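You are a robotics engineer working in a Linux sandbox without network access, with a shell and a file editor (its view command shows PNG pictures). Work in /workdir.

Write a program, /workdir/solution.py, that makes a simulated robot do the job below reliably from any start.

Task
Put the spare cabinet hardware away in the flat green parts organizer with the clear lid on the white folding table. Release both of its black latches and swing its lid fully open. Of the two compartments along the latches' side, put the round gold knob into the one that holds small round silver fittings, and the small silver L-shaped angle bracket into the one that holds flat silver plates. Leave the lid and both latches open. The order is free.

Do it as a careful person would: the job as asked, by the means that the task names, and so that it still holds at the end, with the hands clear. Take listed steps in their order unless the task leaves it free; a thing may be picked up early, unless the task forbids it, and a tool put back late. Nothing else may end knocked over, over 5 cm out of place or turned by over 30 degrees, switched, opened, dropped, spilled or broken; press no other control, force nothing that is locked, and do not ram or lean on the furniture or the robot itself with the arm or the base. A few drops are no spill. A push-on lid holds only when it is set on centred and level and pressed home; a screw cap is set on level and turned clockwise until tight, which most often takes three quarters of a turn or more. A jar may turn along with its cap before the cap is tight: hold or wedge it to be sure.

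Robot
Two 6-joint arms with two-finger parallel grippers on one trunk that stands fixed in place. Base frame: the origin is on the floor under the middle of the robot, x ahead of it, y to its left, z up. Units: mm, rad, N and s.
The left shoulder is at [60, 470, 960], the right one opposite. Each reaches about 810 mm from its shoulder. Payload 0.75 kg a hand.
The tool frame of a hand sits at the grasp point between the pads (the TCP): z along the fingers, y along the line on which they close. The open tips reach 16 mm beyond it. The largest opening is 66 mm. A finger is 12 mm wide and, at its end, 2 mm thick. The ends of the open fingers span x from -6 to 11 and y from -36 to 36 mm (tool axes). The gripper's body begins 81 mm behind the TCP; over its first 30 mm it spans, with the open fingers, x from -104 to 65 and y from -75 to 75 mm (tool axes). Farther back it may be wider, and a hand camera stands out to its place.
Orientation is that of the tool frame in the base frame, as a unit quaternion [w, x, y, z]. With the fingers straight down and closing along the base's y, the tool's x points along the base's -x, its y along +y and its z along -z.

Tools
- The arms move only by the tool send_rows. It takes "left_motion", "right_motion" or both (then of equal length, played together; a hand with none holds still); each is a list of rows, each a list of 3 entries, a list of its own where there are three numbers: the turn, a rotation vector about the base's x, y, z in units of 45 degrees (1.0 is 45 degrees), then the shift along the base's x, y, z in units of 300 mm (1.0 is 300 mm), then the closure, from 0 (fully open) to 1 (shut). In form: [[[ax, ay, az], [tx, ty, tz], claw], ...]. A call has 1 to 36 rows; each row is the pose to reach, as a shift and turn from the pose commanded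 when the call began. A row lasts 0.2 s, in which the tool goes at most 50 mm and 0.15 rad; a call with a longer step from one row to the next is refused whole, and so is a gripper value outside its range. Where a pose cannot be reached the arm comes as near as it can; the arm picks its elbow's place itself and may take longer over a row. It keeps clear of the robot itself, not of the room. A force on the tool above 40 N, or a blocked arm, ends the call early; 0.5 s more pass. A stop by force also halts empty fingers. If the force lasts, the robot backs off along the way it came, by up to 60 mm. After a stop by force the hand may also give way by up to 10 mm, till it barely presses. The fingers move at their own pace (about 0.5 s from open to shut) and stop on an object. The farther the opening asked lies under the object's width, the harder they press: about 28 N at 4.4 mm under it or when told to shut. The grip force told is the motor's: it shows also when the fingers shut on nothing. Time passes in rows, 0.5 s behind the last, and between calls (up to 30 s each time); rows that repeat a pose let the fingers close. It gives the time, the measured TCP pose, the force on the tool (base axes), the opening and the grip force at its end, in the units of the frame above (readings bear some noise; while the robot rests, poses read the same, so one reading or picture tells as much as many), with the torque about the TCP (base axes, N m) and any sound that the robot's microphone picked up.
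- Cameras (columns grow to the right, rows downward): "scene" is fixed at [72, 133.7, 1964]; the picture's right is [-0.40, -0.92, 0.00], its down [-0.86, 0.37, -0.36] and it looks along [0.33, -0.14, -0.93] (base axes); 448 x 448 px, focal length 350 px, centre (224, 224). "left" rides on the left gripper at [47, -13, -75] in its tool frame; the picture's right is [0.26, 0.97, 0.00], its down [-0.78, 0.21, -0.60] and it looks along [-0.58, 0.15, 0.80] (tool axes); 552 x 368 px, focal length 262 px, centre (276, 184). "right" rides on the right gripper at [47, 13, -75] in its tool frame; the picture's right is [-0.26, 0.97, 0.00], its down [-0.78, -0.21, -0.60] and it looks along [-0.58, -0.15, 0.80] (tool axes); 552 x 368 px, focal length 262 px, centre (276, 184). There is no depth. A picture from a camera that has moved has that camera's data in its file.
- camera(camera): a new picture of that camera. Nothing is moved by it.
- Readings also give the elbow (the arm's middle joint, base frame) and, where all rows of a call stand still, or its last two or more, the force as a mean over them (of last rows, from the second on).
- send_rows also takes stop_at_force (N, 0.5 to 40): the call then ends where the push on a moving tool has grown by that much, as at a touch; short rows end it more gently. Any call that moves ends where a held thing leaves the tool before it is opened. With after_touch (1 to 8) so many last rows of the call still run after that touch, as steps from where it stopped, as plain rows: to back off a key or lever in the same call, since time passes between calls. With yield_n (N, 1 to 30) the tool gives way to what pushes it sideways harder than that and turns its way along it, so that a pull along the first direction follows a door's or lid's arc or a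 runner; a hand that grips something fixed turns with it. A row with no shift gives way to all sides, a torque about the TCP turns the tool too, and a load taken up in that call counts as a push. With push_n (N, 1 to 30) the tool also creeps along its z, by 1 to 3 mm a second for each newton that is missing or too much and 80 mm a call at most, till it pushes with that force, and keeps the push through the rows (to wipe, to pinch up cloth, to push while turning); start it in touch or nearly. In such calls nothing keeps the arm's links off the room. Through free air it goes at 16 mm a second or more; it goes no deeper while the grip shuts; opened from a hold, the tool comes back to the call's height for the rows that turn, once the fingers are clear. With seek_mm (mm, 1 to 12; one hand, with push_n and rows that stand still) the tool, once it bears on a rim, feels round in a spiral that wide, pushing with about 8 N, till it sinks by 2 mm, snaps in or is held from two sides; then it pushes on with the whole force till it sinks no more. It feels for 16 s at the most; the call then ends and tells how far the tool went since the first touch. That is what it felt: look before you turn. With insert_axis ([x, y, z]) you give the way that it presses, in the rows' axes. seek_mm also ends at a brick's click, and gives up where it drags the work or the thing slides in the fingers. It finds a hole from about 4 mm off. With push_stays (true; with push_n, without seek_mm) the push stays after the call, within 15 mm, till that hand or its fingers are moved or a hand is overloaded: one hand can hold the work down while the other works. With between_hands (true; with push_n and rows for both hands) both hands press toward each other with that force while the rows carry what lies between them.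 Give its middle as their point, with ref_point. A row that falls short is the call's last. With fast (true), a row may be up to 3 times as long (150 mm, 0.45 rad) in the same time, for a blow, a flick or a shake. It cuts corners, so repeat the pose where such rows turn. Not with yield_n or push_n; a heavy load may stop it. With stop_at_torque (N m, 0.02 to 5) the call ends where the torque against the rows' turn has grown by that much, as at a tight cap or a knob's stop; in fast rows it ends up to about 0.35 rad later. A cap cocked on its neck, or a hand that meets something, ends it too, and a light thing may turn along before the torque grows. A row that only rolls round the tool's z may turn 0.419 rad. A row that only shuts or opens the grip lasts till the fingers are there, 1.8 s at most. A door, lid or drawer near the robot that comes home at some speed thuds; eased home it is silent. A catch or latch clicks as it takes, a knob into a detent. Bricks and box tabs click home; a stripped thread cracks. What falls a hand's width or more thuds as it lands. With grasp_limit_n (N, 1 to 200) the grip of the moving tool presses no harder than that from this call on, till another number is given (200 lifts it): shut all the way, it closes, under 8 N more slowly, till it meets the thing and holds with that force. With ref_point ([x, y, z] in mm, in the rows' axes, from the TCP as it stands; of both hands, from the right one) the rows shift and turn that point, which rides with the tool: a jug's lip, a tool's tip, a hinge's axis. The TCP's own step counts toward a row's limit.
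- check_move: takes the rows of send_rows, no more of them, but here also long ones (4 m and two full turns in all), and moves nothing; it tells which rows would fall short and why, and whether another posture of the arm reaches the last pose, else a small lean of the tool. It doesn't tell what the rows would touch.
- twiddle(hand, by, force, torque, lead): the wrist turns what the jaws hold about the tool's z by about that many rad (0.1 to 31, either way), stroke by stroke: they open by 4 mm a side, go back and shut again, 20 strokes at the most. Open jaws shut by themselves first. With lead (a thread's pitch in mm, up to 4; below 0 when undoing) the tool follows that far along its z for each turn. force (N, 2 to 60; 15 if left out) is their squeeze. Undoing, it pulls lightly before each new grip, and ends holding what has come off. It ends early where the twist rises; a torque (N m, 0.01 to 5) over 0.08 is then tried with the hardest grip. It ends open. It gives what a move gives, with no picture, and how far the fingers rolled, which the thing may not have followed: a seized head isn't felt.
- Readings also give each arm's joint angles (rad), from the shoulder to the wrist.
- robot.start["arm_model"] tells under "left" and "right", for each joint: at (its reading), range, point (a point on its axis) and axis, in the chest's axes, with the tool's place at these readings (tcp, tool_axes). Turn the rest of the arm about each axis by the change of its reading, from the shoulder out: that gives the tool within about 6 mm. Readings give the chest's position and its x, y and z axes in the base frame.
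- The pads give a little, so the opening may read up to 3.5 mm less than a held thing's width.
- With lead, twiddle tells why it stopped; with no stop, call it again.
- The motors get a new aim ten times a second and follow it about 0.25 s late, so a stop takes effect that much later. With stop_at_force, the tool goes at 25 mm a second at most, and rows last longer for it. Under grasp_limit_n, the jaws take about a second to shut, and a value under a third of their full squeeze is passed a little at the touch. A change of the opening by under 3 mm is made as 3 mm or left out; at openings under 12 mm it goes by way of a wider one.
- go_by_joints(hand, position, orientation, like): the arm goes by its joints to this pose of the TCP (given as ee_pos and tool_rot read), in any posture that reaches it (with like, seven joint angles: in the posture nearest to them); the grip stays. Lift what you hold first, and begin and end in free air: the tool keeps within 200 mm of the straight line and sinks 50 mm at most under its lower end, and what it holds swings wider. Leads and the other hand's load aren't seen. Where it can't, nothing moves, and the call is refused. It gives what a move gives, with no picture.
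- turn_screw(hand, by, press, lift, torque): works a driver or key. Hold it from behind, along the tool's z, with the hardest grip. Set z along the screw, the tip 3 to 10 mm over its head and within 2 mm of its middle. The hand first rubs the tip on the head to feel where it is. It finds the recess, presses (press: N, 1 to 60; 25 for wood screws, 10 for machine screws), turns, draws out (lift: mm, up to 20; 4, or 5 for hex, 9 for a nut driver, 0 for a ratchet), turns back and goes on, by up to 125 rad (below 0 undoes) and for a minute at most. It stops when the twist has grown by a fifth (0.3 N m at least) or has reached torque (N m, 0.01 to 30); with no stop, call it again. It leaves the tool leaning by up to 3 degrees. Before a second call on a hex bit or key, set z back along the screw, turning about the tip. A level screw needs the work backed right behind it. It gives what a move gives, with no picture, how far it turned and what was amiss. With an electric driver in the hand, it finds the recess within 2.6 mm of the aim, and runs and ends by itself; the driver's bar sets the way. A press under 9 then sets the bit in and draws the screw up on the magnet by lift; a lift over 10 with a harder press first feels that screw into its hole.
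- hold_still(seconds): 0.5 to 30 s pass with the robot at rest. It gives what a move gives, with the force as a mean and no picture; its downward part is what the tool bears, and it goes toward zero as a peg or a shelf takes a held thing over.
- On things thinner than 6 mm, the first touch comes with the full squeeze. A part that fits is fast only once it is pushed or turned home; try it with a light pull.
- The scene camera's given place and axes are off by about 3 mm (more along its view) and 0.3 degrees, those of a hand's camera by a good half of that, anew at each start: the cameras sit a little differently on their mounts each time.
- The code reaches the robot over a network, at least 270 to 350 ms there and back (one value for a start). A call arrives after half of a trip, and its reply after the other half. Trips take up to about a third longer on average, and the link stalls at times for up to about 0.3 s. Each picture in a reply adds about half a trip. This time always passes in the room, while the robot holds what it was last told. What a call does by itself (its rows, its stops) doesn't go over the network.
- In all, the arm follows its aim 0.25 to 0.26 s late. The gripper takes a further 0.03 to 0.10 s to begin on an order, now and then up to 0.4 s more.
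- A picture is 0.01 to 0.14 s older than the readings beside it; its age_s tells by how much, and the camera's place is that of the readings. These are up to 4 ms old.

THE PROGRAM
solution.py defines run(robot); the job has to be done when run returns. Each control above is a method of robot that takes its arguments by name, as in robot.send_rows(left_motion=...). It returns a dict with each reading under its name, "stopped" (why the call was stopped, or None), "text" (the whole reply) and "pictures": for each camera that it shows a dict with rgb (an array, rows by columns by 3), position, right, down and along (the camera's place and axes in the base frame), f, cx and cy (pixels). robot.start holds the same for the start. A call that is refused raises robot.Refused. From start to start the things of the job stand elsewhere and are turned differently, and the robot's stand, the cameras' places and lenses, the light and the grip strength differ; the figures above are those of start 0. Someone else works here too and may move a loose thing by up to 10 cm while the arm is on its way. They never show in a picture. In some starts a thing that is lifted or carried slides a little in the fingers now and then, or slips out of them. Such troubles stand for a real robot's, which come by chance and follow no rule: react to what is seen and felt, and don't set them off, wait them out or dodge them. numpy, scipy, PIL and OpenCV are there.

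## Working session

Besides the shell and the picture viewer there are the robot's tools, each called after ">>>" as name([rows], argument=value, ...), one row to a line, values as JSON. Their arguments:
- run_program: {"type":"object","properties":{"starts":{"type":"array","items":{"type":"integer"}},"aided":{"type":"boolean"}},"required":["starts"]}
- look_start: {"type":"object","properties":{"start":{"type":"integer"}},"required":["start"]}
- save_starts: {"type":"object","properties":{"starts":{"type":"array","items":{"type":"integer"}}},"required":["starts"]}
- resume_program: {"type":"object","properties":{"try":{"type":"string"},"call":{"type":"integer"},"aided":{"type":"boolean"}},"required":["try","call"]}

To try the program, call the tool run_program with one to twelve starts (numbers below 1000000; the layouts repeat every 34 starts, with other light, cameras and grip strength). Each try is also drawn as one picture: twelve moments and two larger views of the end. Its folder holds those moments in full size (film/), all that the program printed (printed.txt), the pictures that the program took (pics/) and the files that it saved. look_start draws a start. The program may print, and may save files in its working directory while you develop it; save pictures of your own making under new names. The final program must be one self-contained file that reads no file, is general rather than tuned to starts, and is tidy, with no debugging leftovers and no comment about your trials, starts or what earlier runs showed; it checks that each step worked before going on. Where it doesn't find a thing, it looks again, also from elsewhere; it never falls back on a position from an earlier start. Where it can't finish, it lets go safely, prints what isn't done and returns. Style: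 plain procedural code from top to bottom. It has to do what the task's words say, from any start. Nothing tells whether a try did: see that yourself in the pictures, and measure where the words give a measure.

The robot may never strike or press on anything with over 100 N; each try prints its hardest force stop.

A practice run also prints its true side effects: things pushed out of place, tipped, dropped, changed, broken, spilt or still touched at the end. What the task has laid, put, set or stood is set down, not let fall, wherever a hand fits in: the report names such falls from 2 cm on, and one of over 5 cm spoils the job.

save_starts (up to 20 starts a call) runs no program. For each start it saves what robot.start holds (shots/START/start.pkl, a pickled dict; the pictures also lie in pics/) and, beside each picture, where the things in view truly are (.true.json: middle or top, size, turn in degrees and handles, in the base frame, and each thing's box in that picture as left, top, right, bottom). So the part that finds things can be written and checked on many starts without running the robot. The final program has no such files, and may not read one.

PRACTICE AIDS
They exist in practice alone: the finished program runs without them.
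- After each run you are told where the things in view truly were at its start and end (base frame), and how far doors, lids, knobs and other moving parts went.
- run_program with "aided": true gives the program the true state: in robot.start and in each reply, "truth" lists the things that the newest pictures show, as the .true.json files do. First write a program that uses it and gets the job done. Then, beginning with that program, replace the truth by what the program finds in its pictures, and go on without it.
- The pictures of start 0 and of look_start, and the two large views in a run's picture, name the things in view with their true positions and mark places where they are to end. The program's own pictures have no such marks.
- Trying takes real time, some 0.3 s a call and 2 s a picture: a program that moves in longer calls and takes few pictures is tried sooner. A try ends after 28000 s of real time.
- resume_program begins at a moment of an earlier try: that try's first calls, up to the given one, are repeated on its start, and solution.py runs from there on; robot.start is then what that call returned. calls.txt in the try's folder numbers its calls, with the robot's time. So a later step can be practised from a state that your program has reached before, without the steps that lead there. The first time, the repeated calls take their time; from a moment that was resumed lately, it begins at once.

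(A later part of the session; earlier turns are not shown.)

```bash
cd /workdir; ls; cat mk; wc -l src/*.py; cat src/1_core.py
```

```text
dev
mk
pics
runs
shots
solution.py
src
start0
#!/bin/bash
cd /workdir; cat src/[0-9]*.py src/x_aid.py dev/$1.py > solution.py; python -c "import ast;ast.parse(open('/workdir/solution.py').read())"
  355 src/1_core.py
  300 src/2_see.py
  139 src/3_plan.py
   41 src/4_act.py
  143 src/5_look.py
  139 src/6_latch.py
  173 src/7_lid.py
  241 src/8_carry.py
  316 src/9a_room.py
  163 src/9b_main.py
   68 src/x_aid.py
   56 src/x_off.py
 2134 total
"""Open the parts organizer and put the knob and the angle bracket away in it.

Lengths are in mm. The organizer's frame has its origin on the floor under the
middle of the shut lid, u pointing out of the latches' side, and v = Z x u.
"""
from contextlib import suppress
from types import SimpleNamespace

import cv2
import numpy as np
from scipy.sparse.csgraph import dijkstra
from scipy.spatial.transform import Rotation

X, Y, Z = np.eye(3)
HANDS = ("left", "right")
OTHER = {"left": "right", "right": "left"}
TABLE = 880.0
now = SimpleNamespace()


class Trouble(Exception):
    """A step could not be done."""


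# ---------------------------------------------------------------- geometry

def unit(v):
    v = np.asarray(v, float)
    return v / np.linalg.norm(v, axis=-1, keepdims=True)


def norm(v):
    return np.linalg.norm(v, axis=-1)


def turn(axis, angle):
    """Rotation matrices about unit axes; both arguments broadcast."""
    vec = np.asarray(axis, float) * np.asarray(angle, float)[..., None]
    return Rotation.from_rotvec(vec.reshape(-1, 3)).as_matrix().reshape(vec.shape + (3,))


def rotvec(R):
    return Rotation.from_matrix(R.reshape(-1, 3, 3)).as_rotvec().reshape(R.shape[:-1])


def apply(R, v):
    return np.einsum("...ij,...j->...i", R, v)


def inverse(R):
    return np.swapaxes(R, -1, -2)


def grid(*values):
    """Every combination of the values, as one flat array for each argument."""
    return [g.ravel() for g in np.meshgrid(*values, indexing="ij")]


def attitudes(most, step, rolls):
    """Tool orientations that lean up to `most` degrees from straight down."""
    found = []
    for tilt in np.radians(np.arange(0, most + 1, step)):
        count = max(1, int(2 * np.pi * np.sin(tilt) / np.radians(step)))
        heading, roll = grid(np.arange(count) * 2 * np.pi / count, np.arange(rolls) * 2 * np.pi / rolls)
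        found.append(turn(apply(turn(Z, heading), X), tilt) @ turn(Z, roll) @ turn(Y, np.pi))
    return np.concatenate(found)


def tool_axes(heading, tilt):
    """Tool orientations whose fingers close along a level heading and lean about it."""
    way = apply(turn(Z, heading), X)
    return turn(way, tilt) @ np.stack([np.cross(way, -Z), way, 0 * way - Z], -1)


def tilt_of(R):
    return np.degrees(np.arccos(np.clip(-R[..., 2, 2], -1, 1)))


def box(origin, axes, low, high, rounding=0):
    low, high = np.array(low, float), np.array(high, float)
    return origin + axes @ (low + high) / 2, axes, (high - low) / 2, rounding


def grown(boxes, margin):
    return [(centre, axes, half + margin, rounding + margin) for centre, axes, half, rounding in boxes]


def box_gap(points, boxes):
    """Signed distance from the points to the nearest box."""
    gap = np.full(points.shape[:-1], 1e3)
    for centre, axes, half, rounding in boxes:
        out = np.abs((points - centre) @ axes) - half + rounding
        gap = np.minimum(gap, norm(np.maximum(out, 0)) + np.minimum(out.max(-1), 0) - rounding)
    return gap


# ---------------------------------------------------------------- the arms

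SHOULDER = {"left": np.array([60.0, 470, 960]), "right": np.array([60.0, -470, 960])}
JOINT_SIGN = {"left": np.array([-1, 1, 1, -1, 1, -1]), "right": np.ones(6)}
JOINT_LOW = np.array([-2.9, -1.7, 0.42, -2.9, 0.2, -2.95])
JOINT_HIGH = np.array([2.9, 1.17, 2.9, 2.9, 2.15, 2.95])
JOINT_SLACK = np.array([0.1, 0.03, 0.17, 0.1, 0.06, 0.1])
PARKED = {"left": np.array([0.5, -0.5, 1.6, 0, 1.9, 0]), "right": np.array([-0.5, -0.5, 1.6, 0, 1.9, 0])}
UPPER_ARM, CRANK, FOREARM, HAND = np.hypot(300, 60), np.arctan2(60, 300), 300.0, 200.0
# A joint comes to rest SAG beyond its command, less PLAY in the way it last moved.
SAG = np.array([2, 13, 9, -4, -2, 3]) * 1e-3
PLAY = np.array([4, 18, 15, 4, 8, 6]) * 1e-3
# Spheres (x, y, z, radius) that fill one shut finger, and the rest of the hand.
FINGER = np.array([
    [2.5, 1, 11, 4], [-1, 3, 1, 5], [6, 3, 1, 5], [-3, 5, -10, 6.5], [8, 5, -10, 6.5],
    [-5, 7.5, -20, 8], [11, 7.5, -20, 8], [-6, 10, -33, 11], [14, 10, -33, 11],
    [-6, 12.5, -48, 13], [17, 12.5, -48, 13], [-1, 13, -68, 13], [13, 13, -68, 13]])
PALM = np.array(
    [[x, y, -89, 13] for x in (-9, 22) for y in range(-64, 65, 16)]
    + [[x, y, -122, 24] for x in (-88, -66, -42) for y in (-6, 6)]
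    + [[-4, -12, -118, 28], [-4, 12, -118, 28], [35, 0, -100, 20], [48, 13, -76, 20],
       [0, 0, -155, 36], [0, 0, -180, 36], [0, 0, -205, 38]], float)
FINGERS = 2 * len(FINGER)
TIP = np.array([2.5, 0, 15])


def forward(hand, q):
    """Tool position, tool orientation and elbow, as the motors tell them."""
    q = np.asarray(q, float)
    waist = turn(Z, q[..., 0])
    elbow = SHOULDER[hand] + UPPER_ARM * (waist @ turn(Y, q[..., 1] + CRANK))[..., 2]
    fore = waist @ turn(Y, q[..., 1] + q[..., 2] - np.pi / 2)
    R = fore @ turn(X, q[..., 3]) @ turn(Y, q[..., 4]) @ turn(X, q[..., 5]) @ turn(Y, np.pi / 2)
    return elbow + FOREARM * fore[..., 0] + HAND * R[..., 2], R, elbow


def true_pose(hand, q):
    """Tool pose corrected by what the hand's camera has shown of the arm's error."""
    p, R, _ = forward(hand, q + now.bias[hand])
    return p + now.offset[hand], R


def solve(hand, p, R, slack=0.0):
    """Joint angles that put the tool at true poses; NaN where there are none.

    Plans keep away from the joints' ends, so that there is slack for corrections.
    """
    w = p - now.offset[hand] - HAND * R[..., 2] - SHOULDER[hand]
    cosine = (norm(w) ** 2 - UPPER_ARM ** 2 - FOREARM ** 2) / (2 * UPPER_ARM * FOREARM)
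    bend = np.arccos(np.clip(cosine, -1, 1))
    waist = np.arctan2(w[..., 1], w[..., 0])
    lift = (np.arctan2(norm(w[..., :2]), w[..., 2])
            - np.arctan2(FOREARM * np.sin(bend), UPPER_ARM + FOREARM * np.cos(bend)))
    M = inverse(turn(Z, waist) @ turn(Y, lift + bend - np.pi / 2)) @ R @ turn(Y, -np.pi / 2)
    q = np.stack([waist, lift - CRANK, bend + CRANK, np.arctan2(M[..., 1, 0], -M[..., 2, 0]),
                  np.arccos(np.clip(M[..., 0, 0], -1, 1)), np.arctan2(M[..., 0, 1], M[..., 0, 2])], -1)
    q -= now.bias[hand]
    return np.where(within_limits(q, slack)[..., None], q, np.nan)


def within_limits(q, slack=0.0):
    return np.all((q > JOINT_LOW - slack * JOINT_SLACK) & (q < JOINT_HIGH + slack * JOINT_SLACK), -1)


def continuous(q):
    """Whether paths of joint angles (..., step, joint) are complete and have no jumps."""
    return np.all(np.abs(np.diff(q, axis=-2)) < 0.9, (-1, -2))


def joints(hand):
    return np.delete(np.array(now.reading[hand + "_joint angles"]), 2) * JOINT_SIGN[hand]


def pose(hand):
    return true_pose(hand, joints(hand))


def width(hand):
    return now.reading[hand + "_width"]


def hand_spheres(hand, opening):
    finger = FINGER + [0, opening / 2, 0, 0]
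    palm = PALM * [1, 1 if hand == "right" else -1, 1, 1]
    load = [[0, 0, 14, 24]] if now.loaded[hand] else np.zeros((0, 4))
    return np.concatenate([finger, finger * [1, -1, 1, 1], palm, load])


def body(hand, q, opening):
    """Centres and radii of spheres that fill the hand and the arm."""
    p, R = true_pose(hand, q)
    elbow, wrist = forward(hand, q)[2][..., None, :], (p - HAND * R[..., 2])[..., None, :]
    own, along = hand_spheres(hand, opening), np.linspace(0, 1, 8)[1:, None]
    centres = [p[..., None, :] + own[:, :3] @ inverse(R), wrist + along * (elbow - wrist),
               elbow + along[:5] * (SHOULDER[hand] - elbow)]
    return np.concatenate(centres, -2), np.concatenate([own[:, 3], np.full(12, 36.0)])


def room_gap(hand, q, opening, boxes, first=0):
    """Clearance between boxes and the arm, from its sphere number `first` on."""
    centres, radii = body(hand, q, opening)
    return (box_gap(centres[..., first:, :], boxes) - radii[first:]).min(-1)


def arm_gap(hand, q, opening, other):
    """Clearance between the arm and the spheres of the other one."""
    centres, radii = body(hand, q, opening)
    square = (centres ** 2).sum(-1)[..., None] + (other[0] ** 2).sum(-1) - 2 * centres @ other[0].T
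    return (np.sqrt(np.maximum(square, 0)) - radii[:, None] - other[1]).min((-1, -2))


def other_arm(hand):
    return body(OTHER[hand], joints(OTHER[hand]), width(OTHER[hand]))


# ---------------------------------------------------------------- moving

def send(hand, path, claw=None, **options):
    """Command the joint angles of `path`, in as many rows as they need."""
    claw = now.claw[hand] if claw is None else claw
    now.claw[hand] = claw
    steps, last = [], now.aim[hand]
    for q in path:
        p, R, _ = forward(hand, np.linspace(last, q, 9))
        size = max(norm(np.diff(p, axis=0)).max() / 46, norm(rotvec(R[1:] @ inverse(R[:-1]))).max() / 0.14)
        steps += list(np.linspace(last, q, int(8 * size) + 2)[1:])
        last = q
    for i in range(0, len(steps), 36):
        p0, R0, _ = forward(hand, now.aim[hand])
        p, R, _ = forward(hand, steps[i:i + 36])
        rows = [[(a / (np.pi / 4)).tolist(), (b / 300).tolist(), float(claw)]
                for a, b in zip(rotvec(R @ R0.T), p - p0)]
        now.reading = now.robot.send_rows(**{hand + "_motion": rows}, **options)
        now.aim[hand] = steps[i:i + 36][-1]
        if now.reading["stopped"]:
            now.aim[hand], now.adrift[hand] = joints(hand) - SAG, True
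            if "left the tool" in now.reading["stopped"]:
                now.loaded[hand] = None
            return False
    return True


def nudge(hand, shift=0 * Z, spin=0 * Z, rows=1, claw=None, **options):
    """Shift and turn the command, wherever a push has left it, and move the fingers along with it."""
    count = max(rows, int(max(norm(shift) / 40, norm(spin) / 0.12)) + 1)
    claws = np.linspace(now.claw[hand], now.claw[hand] if claw is None else claw, count + 1)
    motion = [[(k / count * spin / (np.pi / 4)).tolist(), (k / count * shift / 300).tolist(), float(claws[k])]
              for k in range(1, count + 1)]
    now.reading = now.robot.send_rows(**{hand + "_motion": motion}, **options)
    now.claw[hand], now.adrift[hand] = claws[-1], True
    return not now.reading["stopped"]


def grip(hand, opening, **options):
    """Move the fingers alone."""
    send(hand, [now.aim[hand]] * 3, 1 - opening / 66, **options)


def pressing(force):
    """Options that keep the tool pushing down."""
    return dict(push_n=force, push_stays=True, insert_axis=[0, 0, -1])


def follow(hand, path, claw=None, **options):
    """Move through those joint angles of a path that exist, leading each joint by its play."""
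    last = joints(hand)
    lead, led = now.aim[hand] - last, []
    for q in path[np.isfinite(path[:, 0])]:
        moves = np.abs(q - last) > 0.002
        lead = np.where(moves, np.sign(q - last) * PLAY - SAG, lead)
        last = np.where(moves, q, last)
        led.append(q + lead)
    return send(hand, led, claw, **options)


def settle(hand, q, tolerance=1.5):
    """Take out what is left between the joints and their goal."""
    for _ in range(2):
        if norm(forward(hand, q)[0] - forward(hand, joints(hand))[0]) < tolerance:
            break
        error, lead = q - joints(hand), now.aim[hand] - joints(hand) + SAG
        taut = np.sign(error) * lead > 0.4 * PLAY
        step = np.where(taut, error, error + np.sign(error) * 0.8 * PLAY - lead)
        send(hand, [now.aim[hand] + np.where(np.abs(error) < 0.0015, 0, step)])


def anchor(hand):
    """In free air, make the command known again after a stop or a push has shifted it."""
    if now.adrift[hand]:
        q = np.clip(joints(hand) - SAG, JOINT_LOW, JOINT_HIGH)
        p, R, _ = forward(hand, q)
        now.reading = now.robot.go_by_joints(
            hand=hand, position=p.tolist(), orientation=np.roll(Rotation.from_matrix(R).as_quat(), 1).tolist(),
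            like=np.insert(q * JOINT_SIGN[hand], 2, 0).tolist())
        now.aim[hand], now.adrift[hand] = q, False


def straight(hand, p, R=None, step=25.0):
    """Joint angles along a straight line from where the tool is, as far as they exist."""
    p0, R0 = pose(hand)
    vec = np.zeros(3) if R is None else rotvec(R @ R0.T)
    count = int(max(norm(p - p0) / step, norm(vec) / 0.1)) + 1
    share = np.linspace(0, 1, count + 1)[1:]
    path = solve(hand, p0 + share[:, None] * (p - p0), turn(vec, share) @ R0, 1)
    return path[np.isfinite(path[:, 0])]


def path_gap(hand, a, b, opening, boxes, count):
    """Least clearance on straight moves of the joints from a to b."""
    q = np.moveaxis(np.linspace(*np.broadcast_arrays(a, b), count), 0, -2)
    return np.minimum(room_gap(hand, q, opening, boxes), arm_gap(hand, q, opening, other_arm(hand)) - 15).min(-1)


def path_cost(hand, a, b):
    q = np.moveaxis(np.linspace(*np.broadcast_arrays(a, b), 6), 0, -2)
    p, R = true_pose(hand, q)
    risk = bool(now.loaded[hand]) * (np.maximum(p[..., 2] - 1020, 0) / 40 + np.maximum(now.edge - p[..., 0], 0) / 10)
    return (norm(np.diff(p, axis=-2)) * (1 + risk[..., 1:])).sum(-1) + 120 * norm(b - a)


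def shortest_way(hand, nodes, neighbours, opening, boxes):
    """The cheapest clear way from the first of some postures to the second over the others, or None."""
    need = np.minimum(path_gap(hand, nodes, nodes, opening, boxes, 1) - 4, 22)
    apart = norm((nodes[:, None] - nodes) * [3, 3, 2, 1, 1, 0.5])
    near = np.argsort(np.argsort(apart)) <= neighbours
    near[:2] = True
    i, j = np.nonzero(np.triu(near | near.T, 1))
    cost, clear = np.zeros(near.shape), np.zeros(near.shape, bool)
    cost[i, j] = path_cost(hand, nodes[i], nodes[j]) + 20 + 15 * (44 - need[i] - need[j])
    while True:
        following, way = dijkstra(cost, False, 1, True)[1], [0]
        if following[0] < 0:
            return None
        while way[-1] != 1:
            way.append(following[way[-1]])
        legs = np.sort([way[:-1], way[1:]], 0)
        for a, b in legs.T[~clear[tuple(legs)]]:
            gap = path_gap(hand, nodes[a], nodes[b], opening, boxes, int(12 * apart[a, b]) + 4)
            clear[a, b] = gap > min(need[a], need[b])
            cost[a, b] *= clear[a, b]
        if clear[tuple(legs)].all():
            return nodes[way]


def route(hand, goal, opening, boxes):
    """Joint angles of a short way to the goal that keeps clear of the boxes and the other arm."""
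    if not np.isfinite(goal).all():
        raise Trouble(f"the {hand} arm can't reach its goal")
    ends, random = np.array([joints(hand), goal]), np.random.default_rng(0)
    for count, spread, least in ((0, 0, 26), (250, 0.9, 26), (350, 1.8, 26), (500, 2.5, 26), (500, 1.5, 16), (700, 3, 16)):
        via = ends[0] + np.clip(random.uniform(-0.3, 1.3, (4 * count + 1, 1)), 0, 1) * (ends[1] - ends[0])
        via += random.normal(size=via.shape) * random.uniform(0, spread, (len(via), 1)) * [.3, .4, .4, .3, .4, .3]
        via = np.vstack([PARKED[hand], via[within_limits(via)]])
        via = via[path_gap(hand, via, via, opening, boxes, 1) > least][:count]
        way = shortest_way(hand, np.vstack([ends, via]), 8, opening, boxes)
        if way is not None:
            return shortest_way(hand, np.vstack([ends, way[1:-1]]), len(way), opening, boxes)
    dump('route', hand=hand, goal=goal, opening=opening, boxes=boxes)
    raise Trouble(f"the {hand} arm has no clear way")
```

```bash
cd /workdir; cat src/4_act.py src/6_latch.py; cat dev/e23.py; cat dev/e22.py
```

```text
def travel(hand, goal, claw=None):
    """Take the arm through free air to joint angles, unless it loses its load on the way.

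    Where it is stopped, it goes back, and then gives everything a wider berth.
    """
    loaded = now.loaded[hand]
    for berth in (0, 15, 30):
        anchor(hand)
        opening = width(hand) if claw is None else max(width(hand), 66 * (1 - claw))
        way = route(hand, goal, opening, grown(all_boxes(), berth))
        path = np.concatenate([way[:1]] + [np.linspace(a, b, 4)[1:] for a, b in zip(way, way[1:])])
        if follow(hand, path[1:], claw) or loaded is not now.loaded[hand]:
            return
        tell(hand, 'travel stopped')
        anchor(hand)
        follow(hand, path[max(np.argmin(norm(path - joints(hand))) - 1, 0)::-1][:2])
    raise Trouble(f"the {hand} arm is stopped on its way")


def reach(hand, p, R=None, claw=None, step=25.0, exact=False, **options):
    """Move the tool in a straight line."""
    path = straight(hand, p, R, step)
    if not len(path):
        return False
    arrived = follow(hand, path, claw, **options)
    if arrived and exact:
        settle(hand, path[-1])
    return arrived


def rise(hand, height):
    """Lift the tool off what it touches; after a push its command lies deep."""
    level = pose(hand)[0][2] + height
    for _ in range(3):
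        lack = level - pose(hand)[0][2]
        if lack <= 0.4 * height:
            break
        nudge(hand, (lack + 10) * Z)
    anchor(hand)


# ---------------------------------------------------------------- the latches

def calibrate(hand):
    """Learn a hand's error from a wide view of the organizer, once."""
    for distance in (300, 240, 360):
        if now.calibrated[hand]:
            return
        goal = plan_view(hand, at(110, 0, LID_TOP), distance, joints(hand))
        if goal is not None:
            travel(hand, goal, 0)
            sight(hand, 1)
    if not now.calibrated[hand]:
        raise Trouble(f"the {hand} hand's camera doesn't find the organizer")


def behind_lip(side, way, R):
    """Tool position with the fingertips on the lid, just behind a latch's hook."""
    return on_tip(at(LATCH_LIP, side * LATCH_V, LID_TOP) - 15 * way / (way @ now.axes[:, 0])[..., None], R)


def plan_spread(hand, side):
    """A tool attitude whose fingers open along the latch's way, the outer one a little off the lid."""
    heading, tilt, sense = grid(np.arange(-12, 13, 4), np.arange(-40, 41, 5), [0, 1])
    way = apply(turn(Z, np.radians(heading)), now.axes[:, 0])
    R = np.stack([np.cross(way, -Z), way, 0 * way - Z], -1) @ turn(Z, np.pi * sense)
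    R = turn(np.cross(way, Z), np.radians(7)) @ turn(way, np.radians(tilt)) @ R
    p, gaze = behind_lip(side, way, R), apply(R, mount(hand)[1][:, 2])
    q = solve(hand, np.stack([p + 60 * Z, p - 15 * Z, p + 62 * way - 20 * Z, p + 40 * way + 60 * Z], 1), R[:, None])
    cost = 0.012 * tilt ** 2 + 0.06 * heading ** 2 + strain(q).max(1) + np.abs(q[:, 0, 5] - joints(hand)[5])
    cost += 60 * np.maximum(gaze[:, 2] + 0.75, 0) + 4 * (1 + side * gaze @ now.axes[:, 1])
    cost[~continuous(q)] = np.inf
    boxes = neighbour_boxes() + ([] if lid_is_shut() else lid_boxes(now.lid))
    k = first_that(cost, lambda i: room_gap(hand, q[i], 50, boxes).min(1) > 14)
    return None if k is None else SimpleNamespace(cost=cost[k], hand=hand, R=R[k], way=way[k])


def over_latch(plan, side, out):
    """Sight the organizer from above a latch and `out` mm outside it. Returns the view, or None."""
    goal = solve(plan.hand, behind_lip(side, plan.way, plan.R) + 60 * Z + out * plan.way, plan.R, 1)
    if np.isnan(goal).any():
        return None
    travel(plan.hand, goal, 0)
    angles = (0, 35, 60) if out else (now.latch[side],)
    return sight(plan.hand, 8, [organizer_model({**now.latch, side: angle}) for angle in angles])


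def see_latch(plan, side, expected):
    """Measure how far a latch is open."""
    for out in (40, 25, 10):
        view = over_latch(plan, side, out)
        angle = None if view is None else latch_angle(view, side, expected)
        if angle is not None:
            now.latch[side] = angle
            dump_latch(view, side, plan.hand)
            note('latch', side, angle)
            return
        track(12)
    raise Trouble("a latch can't be seen")


def lean_of(plan):
    return np.degrees(pose(plan.hand)[1][2, 1] * np.sign(plan.way @ plan.R[:, 1]))


def spread(plan, side, lean, force):
    """Bear on the lid with one finger and push the latch off with the other by opening the hand.

    Returns False if the force's limit has ended it.
    """
    hand, axis = plan.hand, np.cross(plan.way, Z)
    reach(hand, behind_lip(side, plan.way, plan.R) + 5 * Z, plan.R, claw=1 - 13 / 66, exact=True)
    tell(hand, 'set %.1f' % lean_of(plan))
    done = nudge(hand, rows=7, **pressing(force))
    tell(hand, 'pressed %.1f' % lean_of(plan))
    for _ in range(3):
        if done and abs(lean - lean_of(plan)) > 0.6:
            done = nudge(hand, spin=np.radians(np.clip(2 * (lean - lean_of(plan)), -4, 5)) * axis, rows=3, **pressing(force))
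            tell(hand, 'lean %.1f' % lean_of(plan))
    for opening, shift in ((26, 5), (37, 7), (48, 8)):
        if done:
            spin = np.radians(np.clip(lean - 0.06 * (opening - 26) - lean_of(plan), -2, 2)) * axis
            done = nudge(hand, shift * plan.way, spin, 3, 1 - opening / 66, **pressing(force))
            tell(hand, 'open %.1f' % lean_of(plan))
    spy(hand)
    for _ in range(4):
        if done and width(hand) < 44:
            done = nudge(hand, np.cross(0.12 * axis, 15 * (plan.way + Z)), 0.12 * axis, 3, **pressing(force))
            tell(hand, 'lever %.1f' % lean_of(plan))
    # The outer fingertip may be under the hook: draw it back before lifting.
    nudge(hand, (13 - width(hand)) / 2 * plan.way, 0.03 * axis, 6, 1 - 13 / 66, **pressing(force))
    tell(hand, 'drawn back %.1f' % lean_of(plan))
    rise(hand, 60)
    return done


def flatten(plan, side):
    """Push a latch that stands partly open on to its stop, with the shut fingertips behind its hook."""
    hand, first = plan.hand, 166 if lid_is_shut() else 132 + 0.7 * now.latch[side]
    path = on_tip(at([first, first, 180, 194, 184], side * LATCH_V, [990, 967, 962, 956, 970]), plan.R)
    reach(hand, path[0], plan.R, claw=1, exact=True)
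    path = solve(hand, path, plan.R, 1)
    if follow(hand, path[1:-1]):
        settle(hand, path[-2], 2.5)
        tell(hand, 'flat')
        follow(hand, path[-1:])
    spy(hand)
    rise(hand, 50)


def take_turn(hand):
    park(OTHER[hand])
    calibrate(hand)


def open_latch(side):
    """Push a latch off the lid and on to its stop, until it is seen to be open."""
    leans, force, pushes = [6.5, 7.5, 5.5, 8, 6.5, 5, 7], 13, 0
    for _ in range(12):
        plan = best_of(plan_spread(hand, side) for hand in HANDS)
        if plan is None:
            make_room()
            continue
        note('spread', side, plan.hand, plan.cost, tilt_of(plan.R))
        take_turn(plan.hand)
        if over_latch(plan, side, 0) is None:
            track(12)
            continue
        if now.latch[side] > 10 or not lid_is_shut():
            flatten(plan, side)
            see_latch(plan, side, 60)
            pushes += 1
        elif leans:
            force = np.clip(force + (3 if spread(plan, side, leans.pop(0), force) else -3), 8, 19).item()
            see_latch(plan, side, 25)
        if pushes and now.latch[side] >= 60 - 8 * pushes:
            return
    raise Trouble("a latch doesn't open")

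def run(robot):
    begin(robot); now.adrift={h:True for h in HANDS}
    hand=min(HANDS,key=lambda h:pose(h)[0][2]); now.claw[hand]=1-48/66
    r=robot.camera(camera='scene'); now.true0=now.origin,now.axes=true_org(r)
    y=pose(hand)[1][:,1]*[1,1,0]; way=unit(y)*np.sign(y@now.axes[:,0]); axis=np.cross(way,Z)
    plan=SimpleNamespace(hand=hand,way=way,R=pose(hand)[1])
    def st(tag):
        p,R=pose(hand); tell(hand,tag+' lean %.1f yaw %.1f'%(lean_of(plan),np.degrees(rotvec(R@plan.R.T)[2]))); spy(hand)
    st('before')
    nudge(hand, 22*way+4*Z, 0*axis, 6, 1); st('shut')
    for a in (0.3,0.3,0.3,-0.9):
        p,R=pose(hand)
        nudge(hand, np.cross(a*Z,-15*R[:,2]), a*Z, 4); st('roll')
    rise(hand,30); st('up')
    say(open('log.txt').read())

def dev_start(robot):
    if 'truth' in robot.start: now.true0=true_org(robot.start)
    pickle.dump(robot.start,open('start.pkl','wb'))
    class Wrap:
        def __getattr__(s,k): return getattr(robot,k)
        def camera(s,**k): now.last_pic=robot.camera(**k); return now.last_pic
    now.robot=Wrap(); now.last_pic=robot.start
def dev_end():
    spy('scene'); say('cpu %.0f t %.0f'%(time.process_time(),now.reading['t']))
_run=run
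def run(robot):
    try: _run(robot)
    except Exception:
        import traceback; say(traceback.format_exc())
```

```bash
cd /workdir; cat src/2_see.py src/3_plan.py
```

```text
# ---------------------------------------------------------------- pictures

def mount(hand):
    """Place and axes of a hand's camera in its tool frame."""
    picture = now.robot.start["pictures"][hand]
    p = np.array(now.robot.start[hand + "_ee_pos"])
    R = Rotation.from_quat(np.roll(now.robot.start[hand + "_tool_rot"], -1)).as_matrix()
    return R.T @ (picture["position"] - p), R.T @ camera_axes(picture)


def camera_axes(picture):
    return Rotation.from_matrix(np.column_stack([picture[k] for k in ("right", "down", "along")])).as_matrix()


def view_of(camera, picture):
    """A picture with its camera, the pixels that no arm covers, and its tints against the white table."""
    arms = {hand: body(hand, joints(hand), width(hand)) for hand in HANDS}
    if camera == "scene":
        eye, axes = np.array(picture["position"]), camera_axes(picture)
    else:
        (p, R), (place, axes) = pose(camera), mount(camera)
        eye, axes = p + R @ place, R @ axes
        arms[camera] = arms[camera][0][:FINGERS], arms[camera][1][:FINGERS] - 8
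    logs = np.log(picture["rgb"].astype(np.float32) + 20)
    view = SimpleNamespace(eye=eye, axes=axes, f=picture["f"], size=np.array(logs.shape[1::-1]),
                           centre=np.array([picture["cx"], picture["cy"]]) - 0.5)
    pixels = np.stack(np.meshgrid(*(np.arange(1.5, n, 4) for n in view.size)), -1)
    centres, radii = (np.concatenate(part) for part in zip(*arms.values()))
    along = rays(view, pixels) @ (centres - eye).T
    clear = ~np.any((norm(centres - eye) ** 2 - along ** 2 < (radii + 10) ** 2) & (along > 0), -1)
    view.clear = cv2.resize(clear.astype(np.float32), view.size.tolist())
    on_table = clear & np.all(np.abs(on_level(view, pixels, TABLE)[..., :2] - [480, 0]) < [200, 500], -1)
    colours = sample(logs, pixels[on_table if on_table.sum() > 200 else clear])
    level, unclipped = np.percentile(colours.mean(-1), 85), colours[colours.max(-1) < np.log(270)]
    white = np.median(unclipped[unclipped.mean(-1) >= min(level - 0.17, np.percentile(unclipped.mean(-1), 95))], 0)
    logs -= white - white.mean() + level
    logs[picture["rgb"].min(-1) > 249] = 0
    view.light, view.warm = logs.mean(-1), logs[..., 0] - logs[..., 2]
    view.green = logs[..., 1] - (logs[..., 0] + logs[..., 2]) / 2
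    return view


def look(camera):
    return view_of(camera, now.robot.camera(camera=camera)["pictures"][camera])


def project(view, points):
    local = (points - view.eye) @ view.axes
    return view.centre + view.f * local[..., :2] / np.maximum(local[..., 2:], 1)


def rays(view, pixels):
    flat = (np.asarray(pixels, float) - view.centre) / view.f
    return unit(np.concatenate([flat, np.ones_like(flat[..., :1])], -1) @ view.axes.T)


def on_level(view, pixels, z):
    ray = rays(view, pixels)
    return view.eye + ray * (z - view.eye[2]) / np.minimum(ray[..., 2:], -1e-3)


def sample(image, pixels):
    flat = np.clip(pixels.reshape(-1, 2), -5, 5000).astype(np.float32)
    padded = np.resize(flat, (len(flat) // 1000 + 1, 1000, 2))
    values = cv2.remap(image, padded, None, cv2.INTER_LINEAR, borderMode=cv2.BORDER_REPLICATE)
    return values.reshape((-1,) + image.shape[2:])[:len(flat)].reshape(pixels.shape[:-1] + image.shape[2:])


def in_sight(view, points):
    """Whether points are in the picture and not behind an arm."""
    pixels = project(view, points)
    return np.all((pixels > 2) & (pixels < view.size - 3), -1) & (sample(view.clear, pixels) > 0.5)


def ray_depths(view, pixels, boxes):
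    """How far the pixels' rays go to each of the boxes; inf where they miss."""
    ray, depths = rays(view, pixels), []
    for centre, axes, half, _ in boxes:
        ends = (np.array([-half, half])[:, None] - (view.eye - centre) @ axes) / (ray @ axes + 1e-12)
        near, far = ends.min(0).max(-1), ends.max(0).min(-1)
        depths.append(np.where((near < far) & (far > 0), near, np.inf))
    return np.stack(depths, -1)


# ---------------------------------------------------------------- finding things by colour and shape

# For light, green and warm: the tint rises from nothing to full, stays, and falls off again.
TINTS = {
    "case": [(-1.1, -0.8, -0.3, -0.15), (0.008, 0.025, 0.09, 0.14), (-0.14, -0.08, 0.06, 0.12)],
    "cup": [(-9, -8, -0.5, -0.3), (0.05, 0.1, 0.3, 0.4), (-0.25, -0.15, 0.15, 0.25)],
    "brown": [(-1.6, -1.2, -0.2, 0), (-0.16, -0.12, -0.035, -0.015), (0.1, 0.2, 0.5, 0.6)],
    "black": [(-9, -8, -0.8, -0.55), (-0.15, -0.08, 0.05, 0.1), (-0.3, -0.2, 0.1, 0.2)],
    "gold": [(-9, -8, 8, 9), (0.05, 0.1, 0.3, 0.4), (0.15, 0.4, 8, 9)],
    "steel": [(-1.2, -0.8, 8, 9), (-0.06, -0.03, 0.015, 0.03), (-0.3, -0.2, -0.06, -0.025)],
    "white": [(-0.45, -0.3, 8, 9), (-0.04, -0.025, 0.02, 0.03), (-0.07, -0.04, 0.08, 0.14)]}


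def tint(view, name):
    """How much each pixel looks like the named colour, from 0 to 1."""
    channels = view.light, cv2.GaussianBlur(view.green, (0, 0), 0.9), cv2.GaussianBlur(view.warm, (0, 0), 0.9)
    return np.prod([np.interp(c, steps, [0, 1, 1, 0]) for c, steps in zip(channels, TINTS[name])], 0).astype(np.float32)


def block(low, high):
    return np.stack(grid(*zip(low, high)), -1).astype(float)


def drum(axis, middle, radius, half):
    """Corner points of a cylinder along a coordinate axis (0, 1 or 2)."""
    angle, end = grid(np.arange(12) * np.pi / 6, [-half, half])
    return np.roll(np.stack([end, radius * np.cos(angle), radius * np.sin(angle)], -1), axis, -1) + middle


def placed(points, spot):
    """Points of a thing that stands at spot (x, y, z, yaw)."""
    return points @ turn(Z, spot[3]).T + spot[:3]


def match(view, layers, shape, spot):
    """Area in square mm that speaks for the shape at the spot, less the area that speaks against it."""
    parts = [project(view, placed(points, spot)) for _, _, points in shape]
    low = np.maximum(np.floor(np.concatenate(parts).min(0)), 0).astype(int)
    high = np.minimum(np.ceil(np.concatenate(parts).max(0)) + 1, view.size).astype(int)
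    if np.any(high <= low):
        return 0.0
    labels = np.zeros((high - low)[::-1], np.uint8)
    for k, pixels in enumerate(parts):
        cv2.fillConvexPoly(labels, cv2.convexHull(np.int32(8 * (pixels - low))), k + 1, shift=3)
    total = np.take_along_axis(layers[:, low[1]:high[1], low[0]:high[0]], labels[None], 0).sum()
    return total * (norm(placed(shape[-1][2], spot).mean(0) - view.eye) / view.f) ** 2


def locate(views, shape, allowed, turns=12, peaks=5, level=TABLE):
    """Best spot for a shape, and its match.

    A shape lists convex parts (tint, weight, corners), painted in this order. The first one
    is a halo in which the thing's main tint counts against it.
    """
    name, extent = shape[0][0], np.ptp(shape[0][2][:, :2], axis=0).min()
    spots, fields = [], []
    for view in views:
        tints = {part[0]: tint(view, part[0]) for part in shape}
        layers = [weight * (tints[part] - (0.35 if weight > 0 else 0)) for part, weight, _ in shape]
        fields.append(np.stack([0 * view.clear] + layers) * view.clear)
        x, y = np.meshgrid(np.arange(200, 720, 4.0), np.arange(-720, 720, 4.0))
        points = np.stack([x, y, 0 * x + level + shape[-1][2][:, 2].mean()], -1)
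        seen = sample(tints[name], project(view, points)) * in_sight(view, points) * allowed(points)
        heat = cv2.GaussianBlur(seen, (0, 0), extent / 24) - 0.7 * cv2.GaussianBlur(seen, (0, 0), extent / 8)
        for _ in range(peaks):
            here = points.reshape(-1, 3)[heat.argmax()]
            spots += [[here[0], here[1], level, 2 * np.pi * k / turns] for k in range(turns)]
            heat[norm(points - here) < extent / 2] = -1

    def value(spot):
        if not allowed(spot[:3]):
            return -1e6
        return sum(match(view, layers, shape, spot) for view, layers in zip(views, fields))

    found = [(value(spot), spot) for spot in np.array(spots)]
    for keep, scale in ((48, 1), (16, 0.5), (8, 0.25), (4, 0.1), (2, 0.04)):
        found = sorted(found, key=lambda pair: -pair[0])[:keep]
        steps = scale * np.diag([extent / 7, extent / 7, 0, 0.3])[[0, 1, 3]]
        for step in np.tile(np.vstack([steps, -steps]), (3, 1)):
            found = [max(pair, (value(pair[1] + step), pair[1] + step), key=lambda pair: pair[0]) for pair in found]
    return max(found, key=lambda pair: pair[0])[::-1]


ORGANIZER = [("case", -0.7, block([-185, -145, 0], [185, 145, 95])), ("case", 1, block([-158, -118, 0], [158, 118, 95]))]
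DRIVER = [("brown", -0.3, block([-75, -50, 185], [75, 50, 197])), ("black", 0.5, block([-50, -37, 0], [60, 37, 40])),
          ("brown", 0.5, block([-42, -30, 45], [52, 30, 56])), ("brown", 0, block([-25, -17, 56], [30, 17, 165])),
          ("black", 1, drum(0, [-56, 0, 191], 29, 8)), ("brown", -1, drum(0, [50, 0, 191], 28, 14)),
          ("brown", 1, drum(0, [-6, 0, 191], 31, 41))]
CUP = [("cup", -0.5, block([-70, -70, 0], [70, 70, 110])),
       ("cup", 1, np.concatenate([block([-42, -42, 0], [42, 42, 0]), block([-52, -52, 110], [52, 52, 110])]))]
KNOB = [("gold", -1, drum(2, [0, 0, 14], 32, 14)), ("gold", -0.2, drum(2, [0, 0, 14], 20, 14)),
        ("gold", 1, drum(2, [0, 0, 3], 10, 3)), ("gold", 1, drum(2, [0, 0, 21], 15, 5))]
BRACKET = [("steel", -0.7, block([-32, -27, 0], [32, 27, 40])), ("steel", 1, block([-20, -15, 0], [20, 15, 2])),
           ("black", 4, drum(2, [10, -7, 2], 2.2, 0)), ("black", 4, drum(2, [10, 7, 2], 2.2, 0)),
           ("steel", 1, block([-20, -15, 0], [-18, 15, 40]))]


# ---------------------------------------------------------------- fitting the organizer to edges

BLACK, TAB, CASE, RIDGE = range(4)


def box_edges(shape, spacing, inset=0.0):
    """Points along the edges of a box, and the edges' directions."""
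    centre, axes, half, _ = shape
    points, ways = [], []
    for k in range(2 if inset else 3):
        reach = half[k] - max(inset, min(1.5, half[k]))
        along, a, b = grid(np.linspace(-reach, reach, int(2 * reach / spacing) + 1), [-1, 1], [-1, 1])
        local = np.roll(np.stack([along, a * half[(k + 1) % 3], b * half[(k + 2) % 3]], -1), k, -1)
        points.append(centre + local @ axes.T)
        ways.append(np.tile(axes[:, k], (len(along), 1)))
    return np.concatenate(points), np.concatenate(ways)


def outline(view, parts, ridges=()):
    """Visible points on the outlines of (kind, box) parts and on ridge lines, with outward image normals."""
    found = [box_edges(shape, 7, 28) if kind == CASE else box_edges(shape, 3) for kind, shape in parts]
    found += [(np.linspace(a, b, 36), np.tile(unit(b - a), (36, 1))) for a, b in ridges]
    kinds = np.array([kind for kind, _ in parts] + [RIDGE] * len(ridges))
    kind = np.repeat(kinds, [len(points) for points, _ in found])
    points, ways = (np.concatenate(part) for part in zip(*found))
    pixels = project(view, points)
    normal = unit(project(view, points + ways) - pixels + 1e-9)[:, ::-1] * [1, -1]
    boxes = [shape for _, shape in parts]
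    seen = []
    for sign in (-1, 1):
        depths = ray_depths(view, pixels + 0.5 * sign * normal, boxes)
        seen.append(np.where(np.isfinite(depths.min(-1)), kinds[depths.argmin(-1)], -1))
    inner, outer = seen[0] == kind, seen[1] == kind
    keep = ((inner != outer) | (kind == RIDGE)) & in_sight(view, points)
    keep &= ray_depths(view, pixels, boxes).min(-1) > norm(points - view.eye) - 3
    normal[outer] *= -1
    return SimpleNamespace(points=points[keep], normal=normal[keep], kind=kind[keep])


def contrast(view, marks, pixels, blur):
    """How well the picture shows each mark's edge at pixels (..., mark, 2); about 1 for a clear one."""
    channels = {BLACK: -view.light / 0.35, TAB: view.green / 0.035, CASE: view.green / 0.025,
                RIDGE: (view.light + 3 * view.green) / 0.12}
    value = np.zeros(pixels.shape[:-1], np.float32)
    for kind in np.unique(marks.kind):
        image, mine = cv2.GaussianBlur(channels[kind], (0, 0), blur), marks.kind == kind
        here, step = pixels[..., mine, :], (0.6 + 1.3 * blur) * marks.normal[mine]
        if kind == RIDGE:
            step = step + 2 * view.f / norm(marks.points[mine] - view.eye)[:, None] * marks.normal[mine]
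        inner, outer = sample(image, here - step), sample(image, here + step)
        edge = sample(image, here) - np.maximum(inner, outer) if kind == RIDGE else inner - outer
        if kind == BLACK:
            # Before a dark background, a faint step either way counts.
            edge = np.where(np.minimum(inner, outer) > 2.15, np.maximum(edge, np.minimum(2.3 * np.abs(edge), 0.8)), edge)
        value[..., mine] = edge
    return value


def support(view, marks, points, blur=1.0):
    """Mean edge support for the marks when they lie at points (..., mark, 3)."""
    pixels = project(view, points)
    inside = np.all((pixels > 0) & (pixels < view.size - 1), -1)
    return (np.clip(contrast(view, marks, pixels, blur), -0.3, 1) * inside).sum(-1) / max(len(marks.kind), 10)


def moved(points, pivot, motion):
    """Points turned about the pivot by motion[:3] and shifted by motion[3:]; motions may be stacked."""
    R = Rotation.from_rotvec(motion[..., :3]).as_matrix()
    return (points - pivot) @ inverse(R) + (pivot + motion[..., None, 3:])


def displaced(view, pivot, motion):
    """The view from which the model looks as it would after the motion."""
    R = Rotation.from_rotvec(motion[:3]).as_matrix()
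    other = SimpleNamespace(**vars(view))
    other.eye, other.axes = pivot + R.T @ (view.eye - pivot - motion[3:]), R.T @ view.axes
    return other


def refine(view, model, pivot, motions, shares):
    """Pull the model onto the nearest edges. Returns the motions' shares and their edge support."""
    for span in (6.0, 3.5, 2.0, 2.0):
        marks = outline(displaced(view, pivot, shares @ motions), *model)
        if len(marks.kind) < 12:
            return shares, 0.0
        steps = np.arange(-span, span + 0.1, 0.25)
        start = project(view, moved(marks.points, pivot, shares @ motions))
        profile = contrast(view, marks, start + steps[:, None, None] * marks.normal, 0.9)
        best = (profile * np.exp(-0.5 * (steps[:, None] / (1.5 * span)) ** 2)).argmax(0)
        trust = np.clip(profile.max(0), 0, 1) ** 2 * (np.abs(steps[best]) < span - 0.1)
        goal = start + steps[best, None] * marks.normal
        for _ in range(5):
            trial = shares @ motions + np.vstack([np.zeros(6), 1e-3 * motions])
            miss = ((project(view, moved(marks.points, pivot, trial)) - goal) * marks.normal).sum(-1)
            slope = (miss[1:] - miss[0]) / 1e-3
            weight = 0.3 * trust / (1 + (miss[0] / (0.3 * span)) ** 2) ** 2
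            shares = shares - np.linalg.solve((slope * weight) @ slope.T + np.eye(len(shares)),
                                              (slope * weight) @ miss[0] + shares)
    return shares, support(view, marks, moved(marks.points, pivot, shares @ motions))


def align(view, model, pivot, motions):
    """Shares of some likely motions about the pivot that lay the model on the picture's edges."""
    marks, count = outline(view, *model), len(motions)
    if len(marks.kind) < 12:
        return np.zeros(count), 0.0
    every = len(marks.kind) // 150 + 1
    marks = SimpleNamespace(**{name: value[::every] for name, value in vars(marks).items()})
    random = np.random.default_rng(0)
    tries = random.normal(size=(6000, count)) * random.uniform(0.4, 1.5, (6000, 1))
    tries = tries @ motions @ np.linalg.pinv(motions)
    for blur, jitter in ((4.0, 0.25), (2.5, 0.12), (1.5, 0)):
        value = support(view, marks, moved(marks.points, pivot, tries @ motions), blur) - 0.002 * norm(tries) ** 2
        tries = tries[np.argsort(-value)[:60]]
        if jitter:
            tries = np.concatenate([tries, np.repeat(tries, 40, 0) + jitter * random.normal(size=(2400, count))])
    return max((refine(view, model, pivot, motions, tries[k]) for k in (0, 3, 12)), key=lambda fit: fit[1])


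# ---------------------------------------------------------------- the organizer and its neighbours

LID_TOP, RIM, FLOOR = 975.0, 951.2, 884.0
LID_HINGE, LATCH_HINGE = np.array([-161.0, 0, 954]), np.array([157.7, 0, 925])
LATCH_V, LATCH_LIP = 65.0, 144.5


def at(u, v, z):
    """Base coordinates of points given in the organizer's frame."""
    return now.origin + np.stack(np.broadcast_arrays(u, v, z), -1) @ now.axes.T


def lid_is_shut():
    return now.lid < 12


def lid_frame(angle):
    """Origin and axes that carry the shut lid's coordinates to where it is at this angle."""
    R = turn(-Y, np.radians(angle))
    return at(*(LID_HINGE - R @ LID_HINGE)), now.axes @ R


def lid_boxes(angle):
    frame = lid_frame(angle)
    return [box(*frame, [-163, -120, 953], [156, 120, LID_TOP], 4), box(*frame, [153, -30, 959.7], [169.6, 30, 962.5])]


def case_boxes():
    return [box(now.origin, now.axes, [-166, -121, TABLE], [153, 121, RIM])]


def wall_boxes():
    """The open case's four outer walls and its two dividers."""
    sides = [([-166, -121], [-150, 121]), ([146, -121], [153, 121]), ([-166, -121], [153, -111]),
             ([-166, 111], [153, 121]), ([-6, -121], [3, 121]), ([-166, -3], [153, 3])]
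    return [box(now.origin, now.axes, low + [TABLE], high + [RIM]) for low, high in sides]


def latch_frame(side, angle):
    """Origin and axes of a latch at this angle; shut, they are the organizer's own but for v."""
    R = turn(Y, np.radians(angle))
    return at(*(LATCH_HINGE - R @ LATCH_HINGE + side * LATCH_V * Y)), now.axes @ R


def latch_boxes(side, angle):
    frame = latch_frame(side, angle)
    return [box(*frame, [156, -19.8, 922], [160.3, 19.8, 978]), box(*frame, [LATCH_LIP, -19.8, 975], [160.3, 19.8, 978]),
            box(*frame, [160.3, -13.6, 972.8], [171.3, 13.6, 978])]


def organizer_model(latch=None, lid=None):
    """The parts and divider lines by which the organizer is known in pictures."""
    latch = now.latch if latch is None else latch
    parts = [(BLACK, shape) for side in latch for shape in latch_boxes(side, latch[side])]
    parts += [(TAB, lid_boxes(now.lid if lid is None else lid)[1]),
              (CASE, box(now.origin, now.axes, [-155.4, -116.8, TABLE], [151.5, 116.8, RIM]))]
    return parts, [(at(-135, 0, 946), at(135, 0, 946)), (at(-1.7, -105, 946), at(-1.7, 105, 946))]


def frame_of(spot):
    return np.array([spot[0], spot[1], 0]), turn(Z, spot[3])


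def neighbour_boxes(litter=0):
    """The table, with a layer of small things as thick as `litter`, and the tall things on it.

    The crowded back corners, behind the driver and the cup, are kept out of as a whole.
    """
    found = [box(np.zeros(3), np.eye(3), [now.edge - 10, -2000, TABLE - 200], [2000, 2000, TABLE + litter])]
    if now.driver is not None:
        frame = frame_of(now.driver)
        found += [box(*frame, [-67, -32, 1038], [92, 32, 1103], 24), box(*frame, [92, -6, 1064], [144, 6, 1078]),
                  box(*frame, [-54, -40, TABLE], [64, 40, 940]), box(*frame, [-32, -21, 925], [36, 21, 1060], 12),
                  box(frame[0], np.eye(3), [126, -400, TABLE], [500, -140, 1135], 20)]
    if now.cup is not None:
        found += [box(*frame_of(now.cup), [-64, -64, TABLE], [64, 64, 992]),
                  box(frame_of(now.cup)[0], np.eye(3), [262, -5, TABLE], [560, 250, 1060], 20)]
    return found


def organizer_boxes():
    return case_boxes() + latch_boxes(-1, now.latch[-1]) + latch_boxes(1, now.latch[1]) + lid_boxes(now.lid)


def obstacles(level):
    """What is in the way of fingers that reach down to the table, the case's floor or the shut lid."""
    own = {TABLE: organizer_boxes(), FLOOR: wall_boxes() + organizer_boxes()[1:], LID_TOP: []}
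    return own[level] + neighbour_boxes()[1:]


def all_boxes():
    """What a travelling arm keeps clear of; an open lid may have sunk back a little."""
    return neighbour_boxes() + organizer_boxes() + (lid_boxes(now.lid - 5) if now.lid > 80 else [])


def strain(q):
    """Cost of a posture: a nearly straight arm reads large false forces."""
    return 40 * np.maximum(0.85 - q[..., 2], 0)


def on_tip(point, R):
    """Tool position that puts the lowest corner of the shut fingertips at a point."""
    sink = 4.5 * np.abs(R[..., 2, 0]) + 2 * np.abs(R[..., 2, 1])
    return point - apply(R, TIP) + sink[..., None] * Z


def plan_of(hand, cost, p, R, **more):
    """A plan whose tool poses are kept in the organizer's frame, so that they follow it."""
    return SimpleNamespace(hand=hand, cost=cost, p=(p - now.origin) @ now.axes, R=now.axes.T @ R, **more)


def path_of(plan, shift=0 * Z):
    return solve(plan.hand, at(*(plan.p + shift).T), now.axes @ plan.R, 1)


def supposing(question, **state):
    """The answer to a question about a state other than the present one."""
    kept = {name: getattr(now, name) for name in state}
    vars(now).update(state)
    try:
        return question()
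    finally:
        vars(now).update(kept)


def first_that(cost, test, size=60, most=3000):
    """Index of the cheapest candidate that passes a test, which takes indices in batches."""
    order = np.argsort(cost)[:min(most, np.isfinite(cost).sum())]
    for i in range(0, len(order), size):
        passed = order[i:i + size][test(order[i:i + size])]
        if len(passed):
            return passed[0]
    return None


def best_of(plans):
    return min((plan for plan in plans if plan is not None), key=lambda plan: plan.cost, default=None)
```

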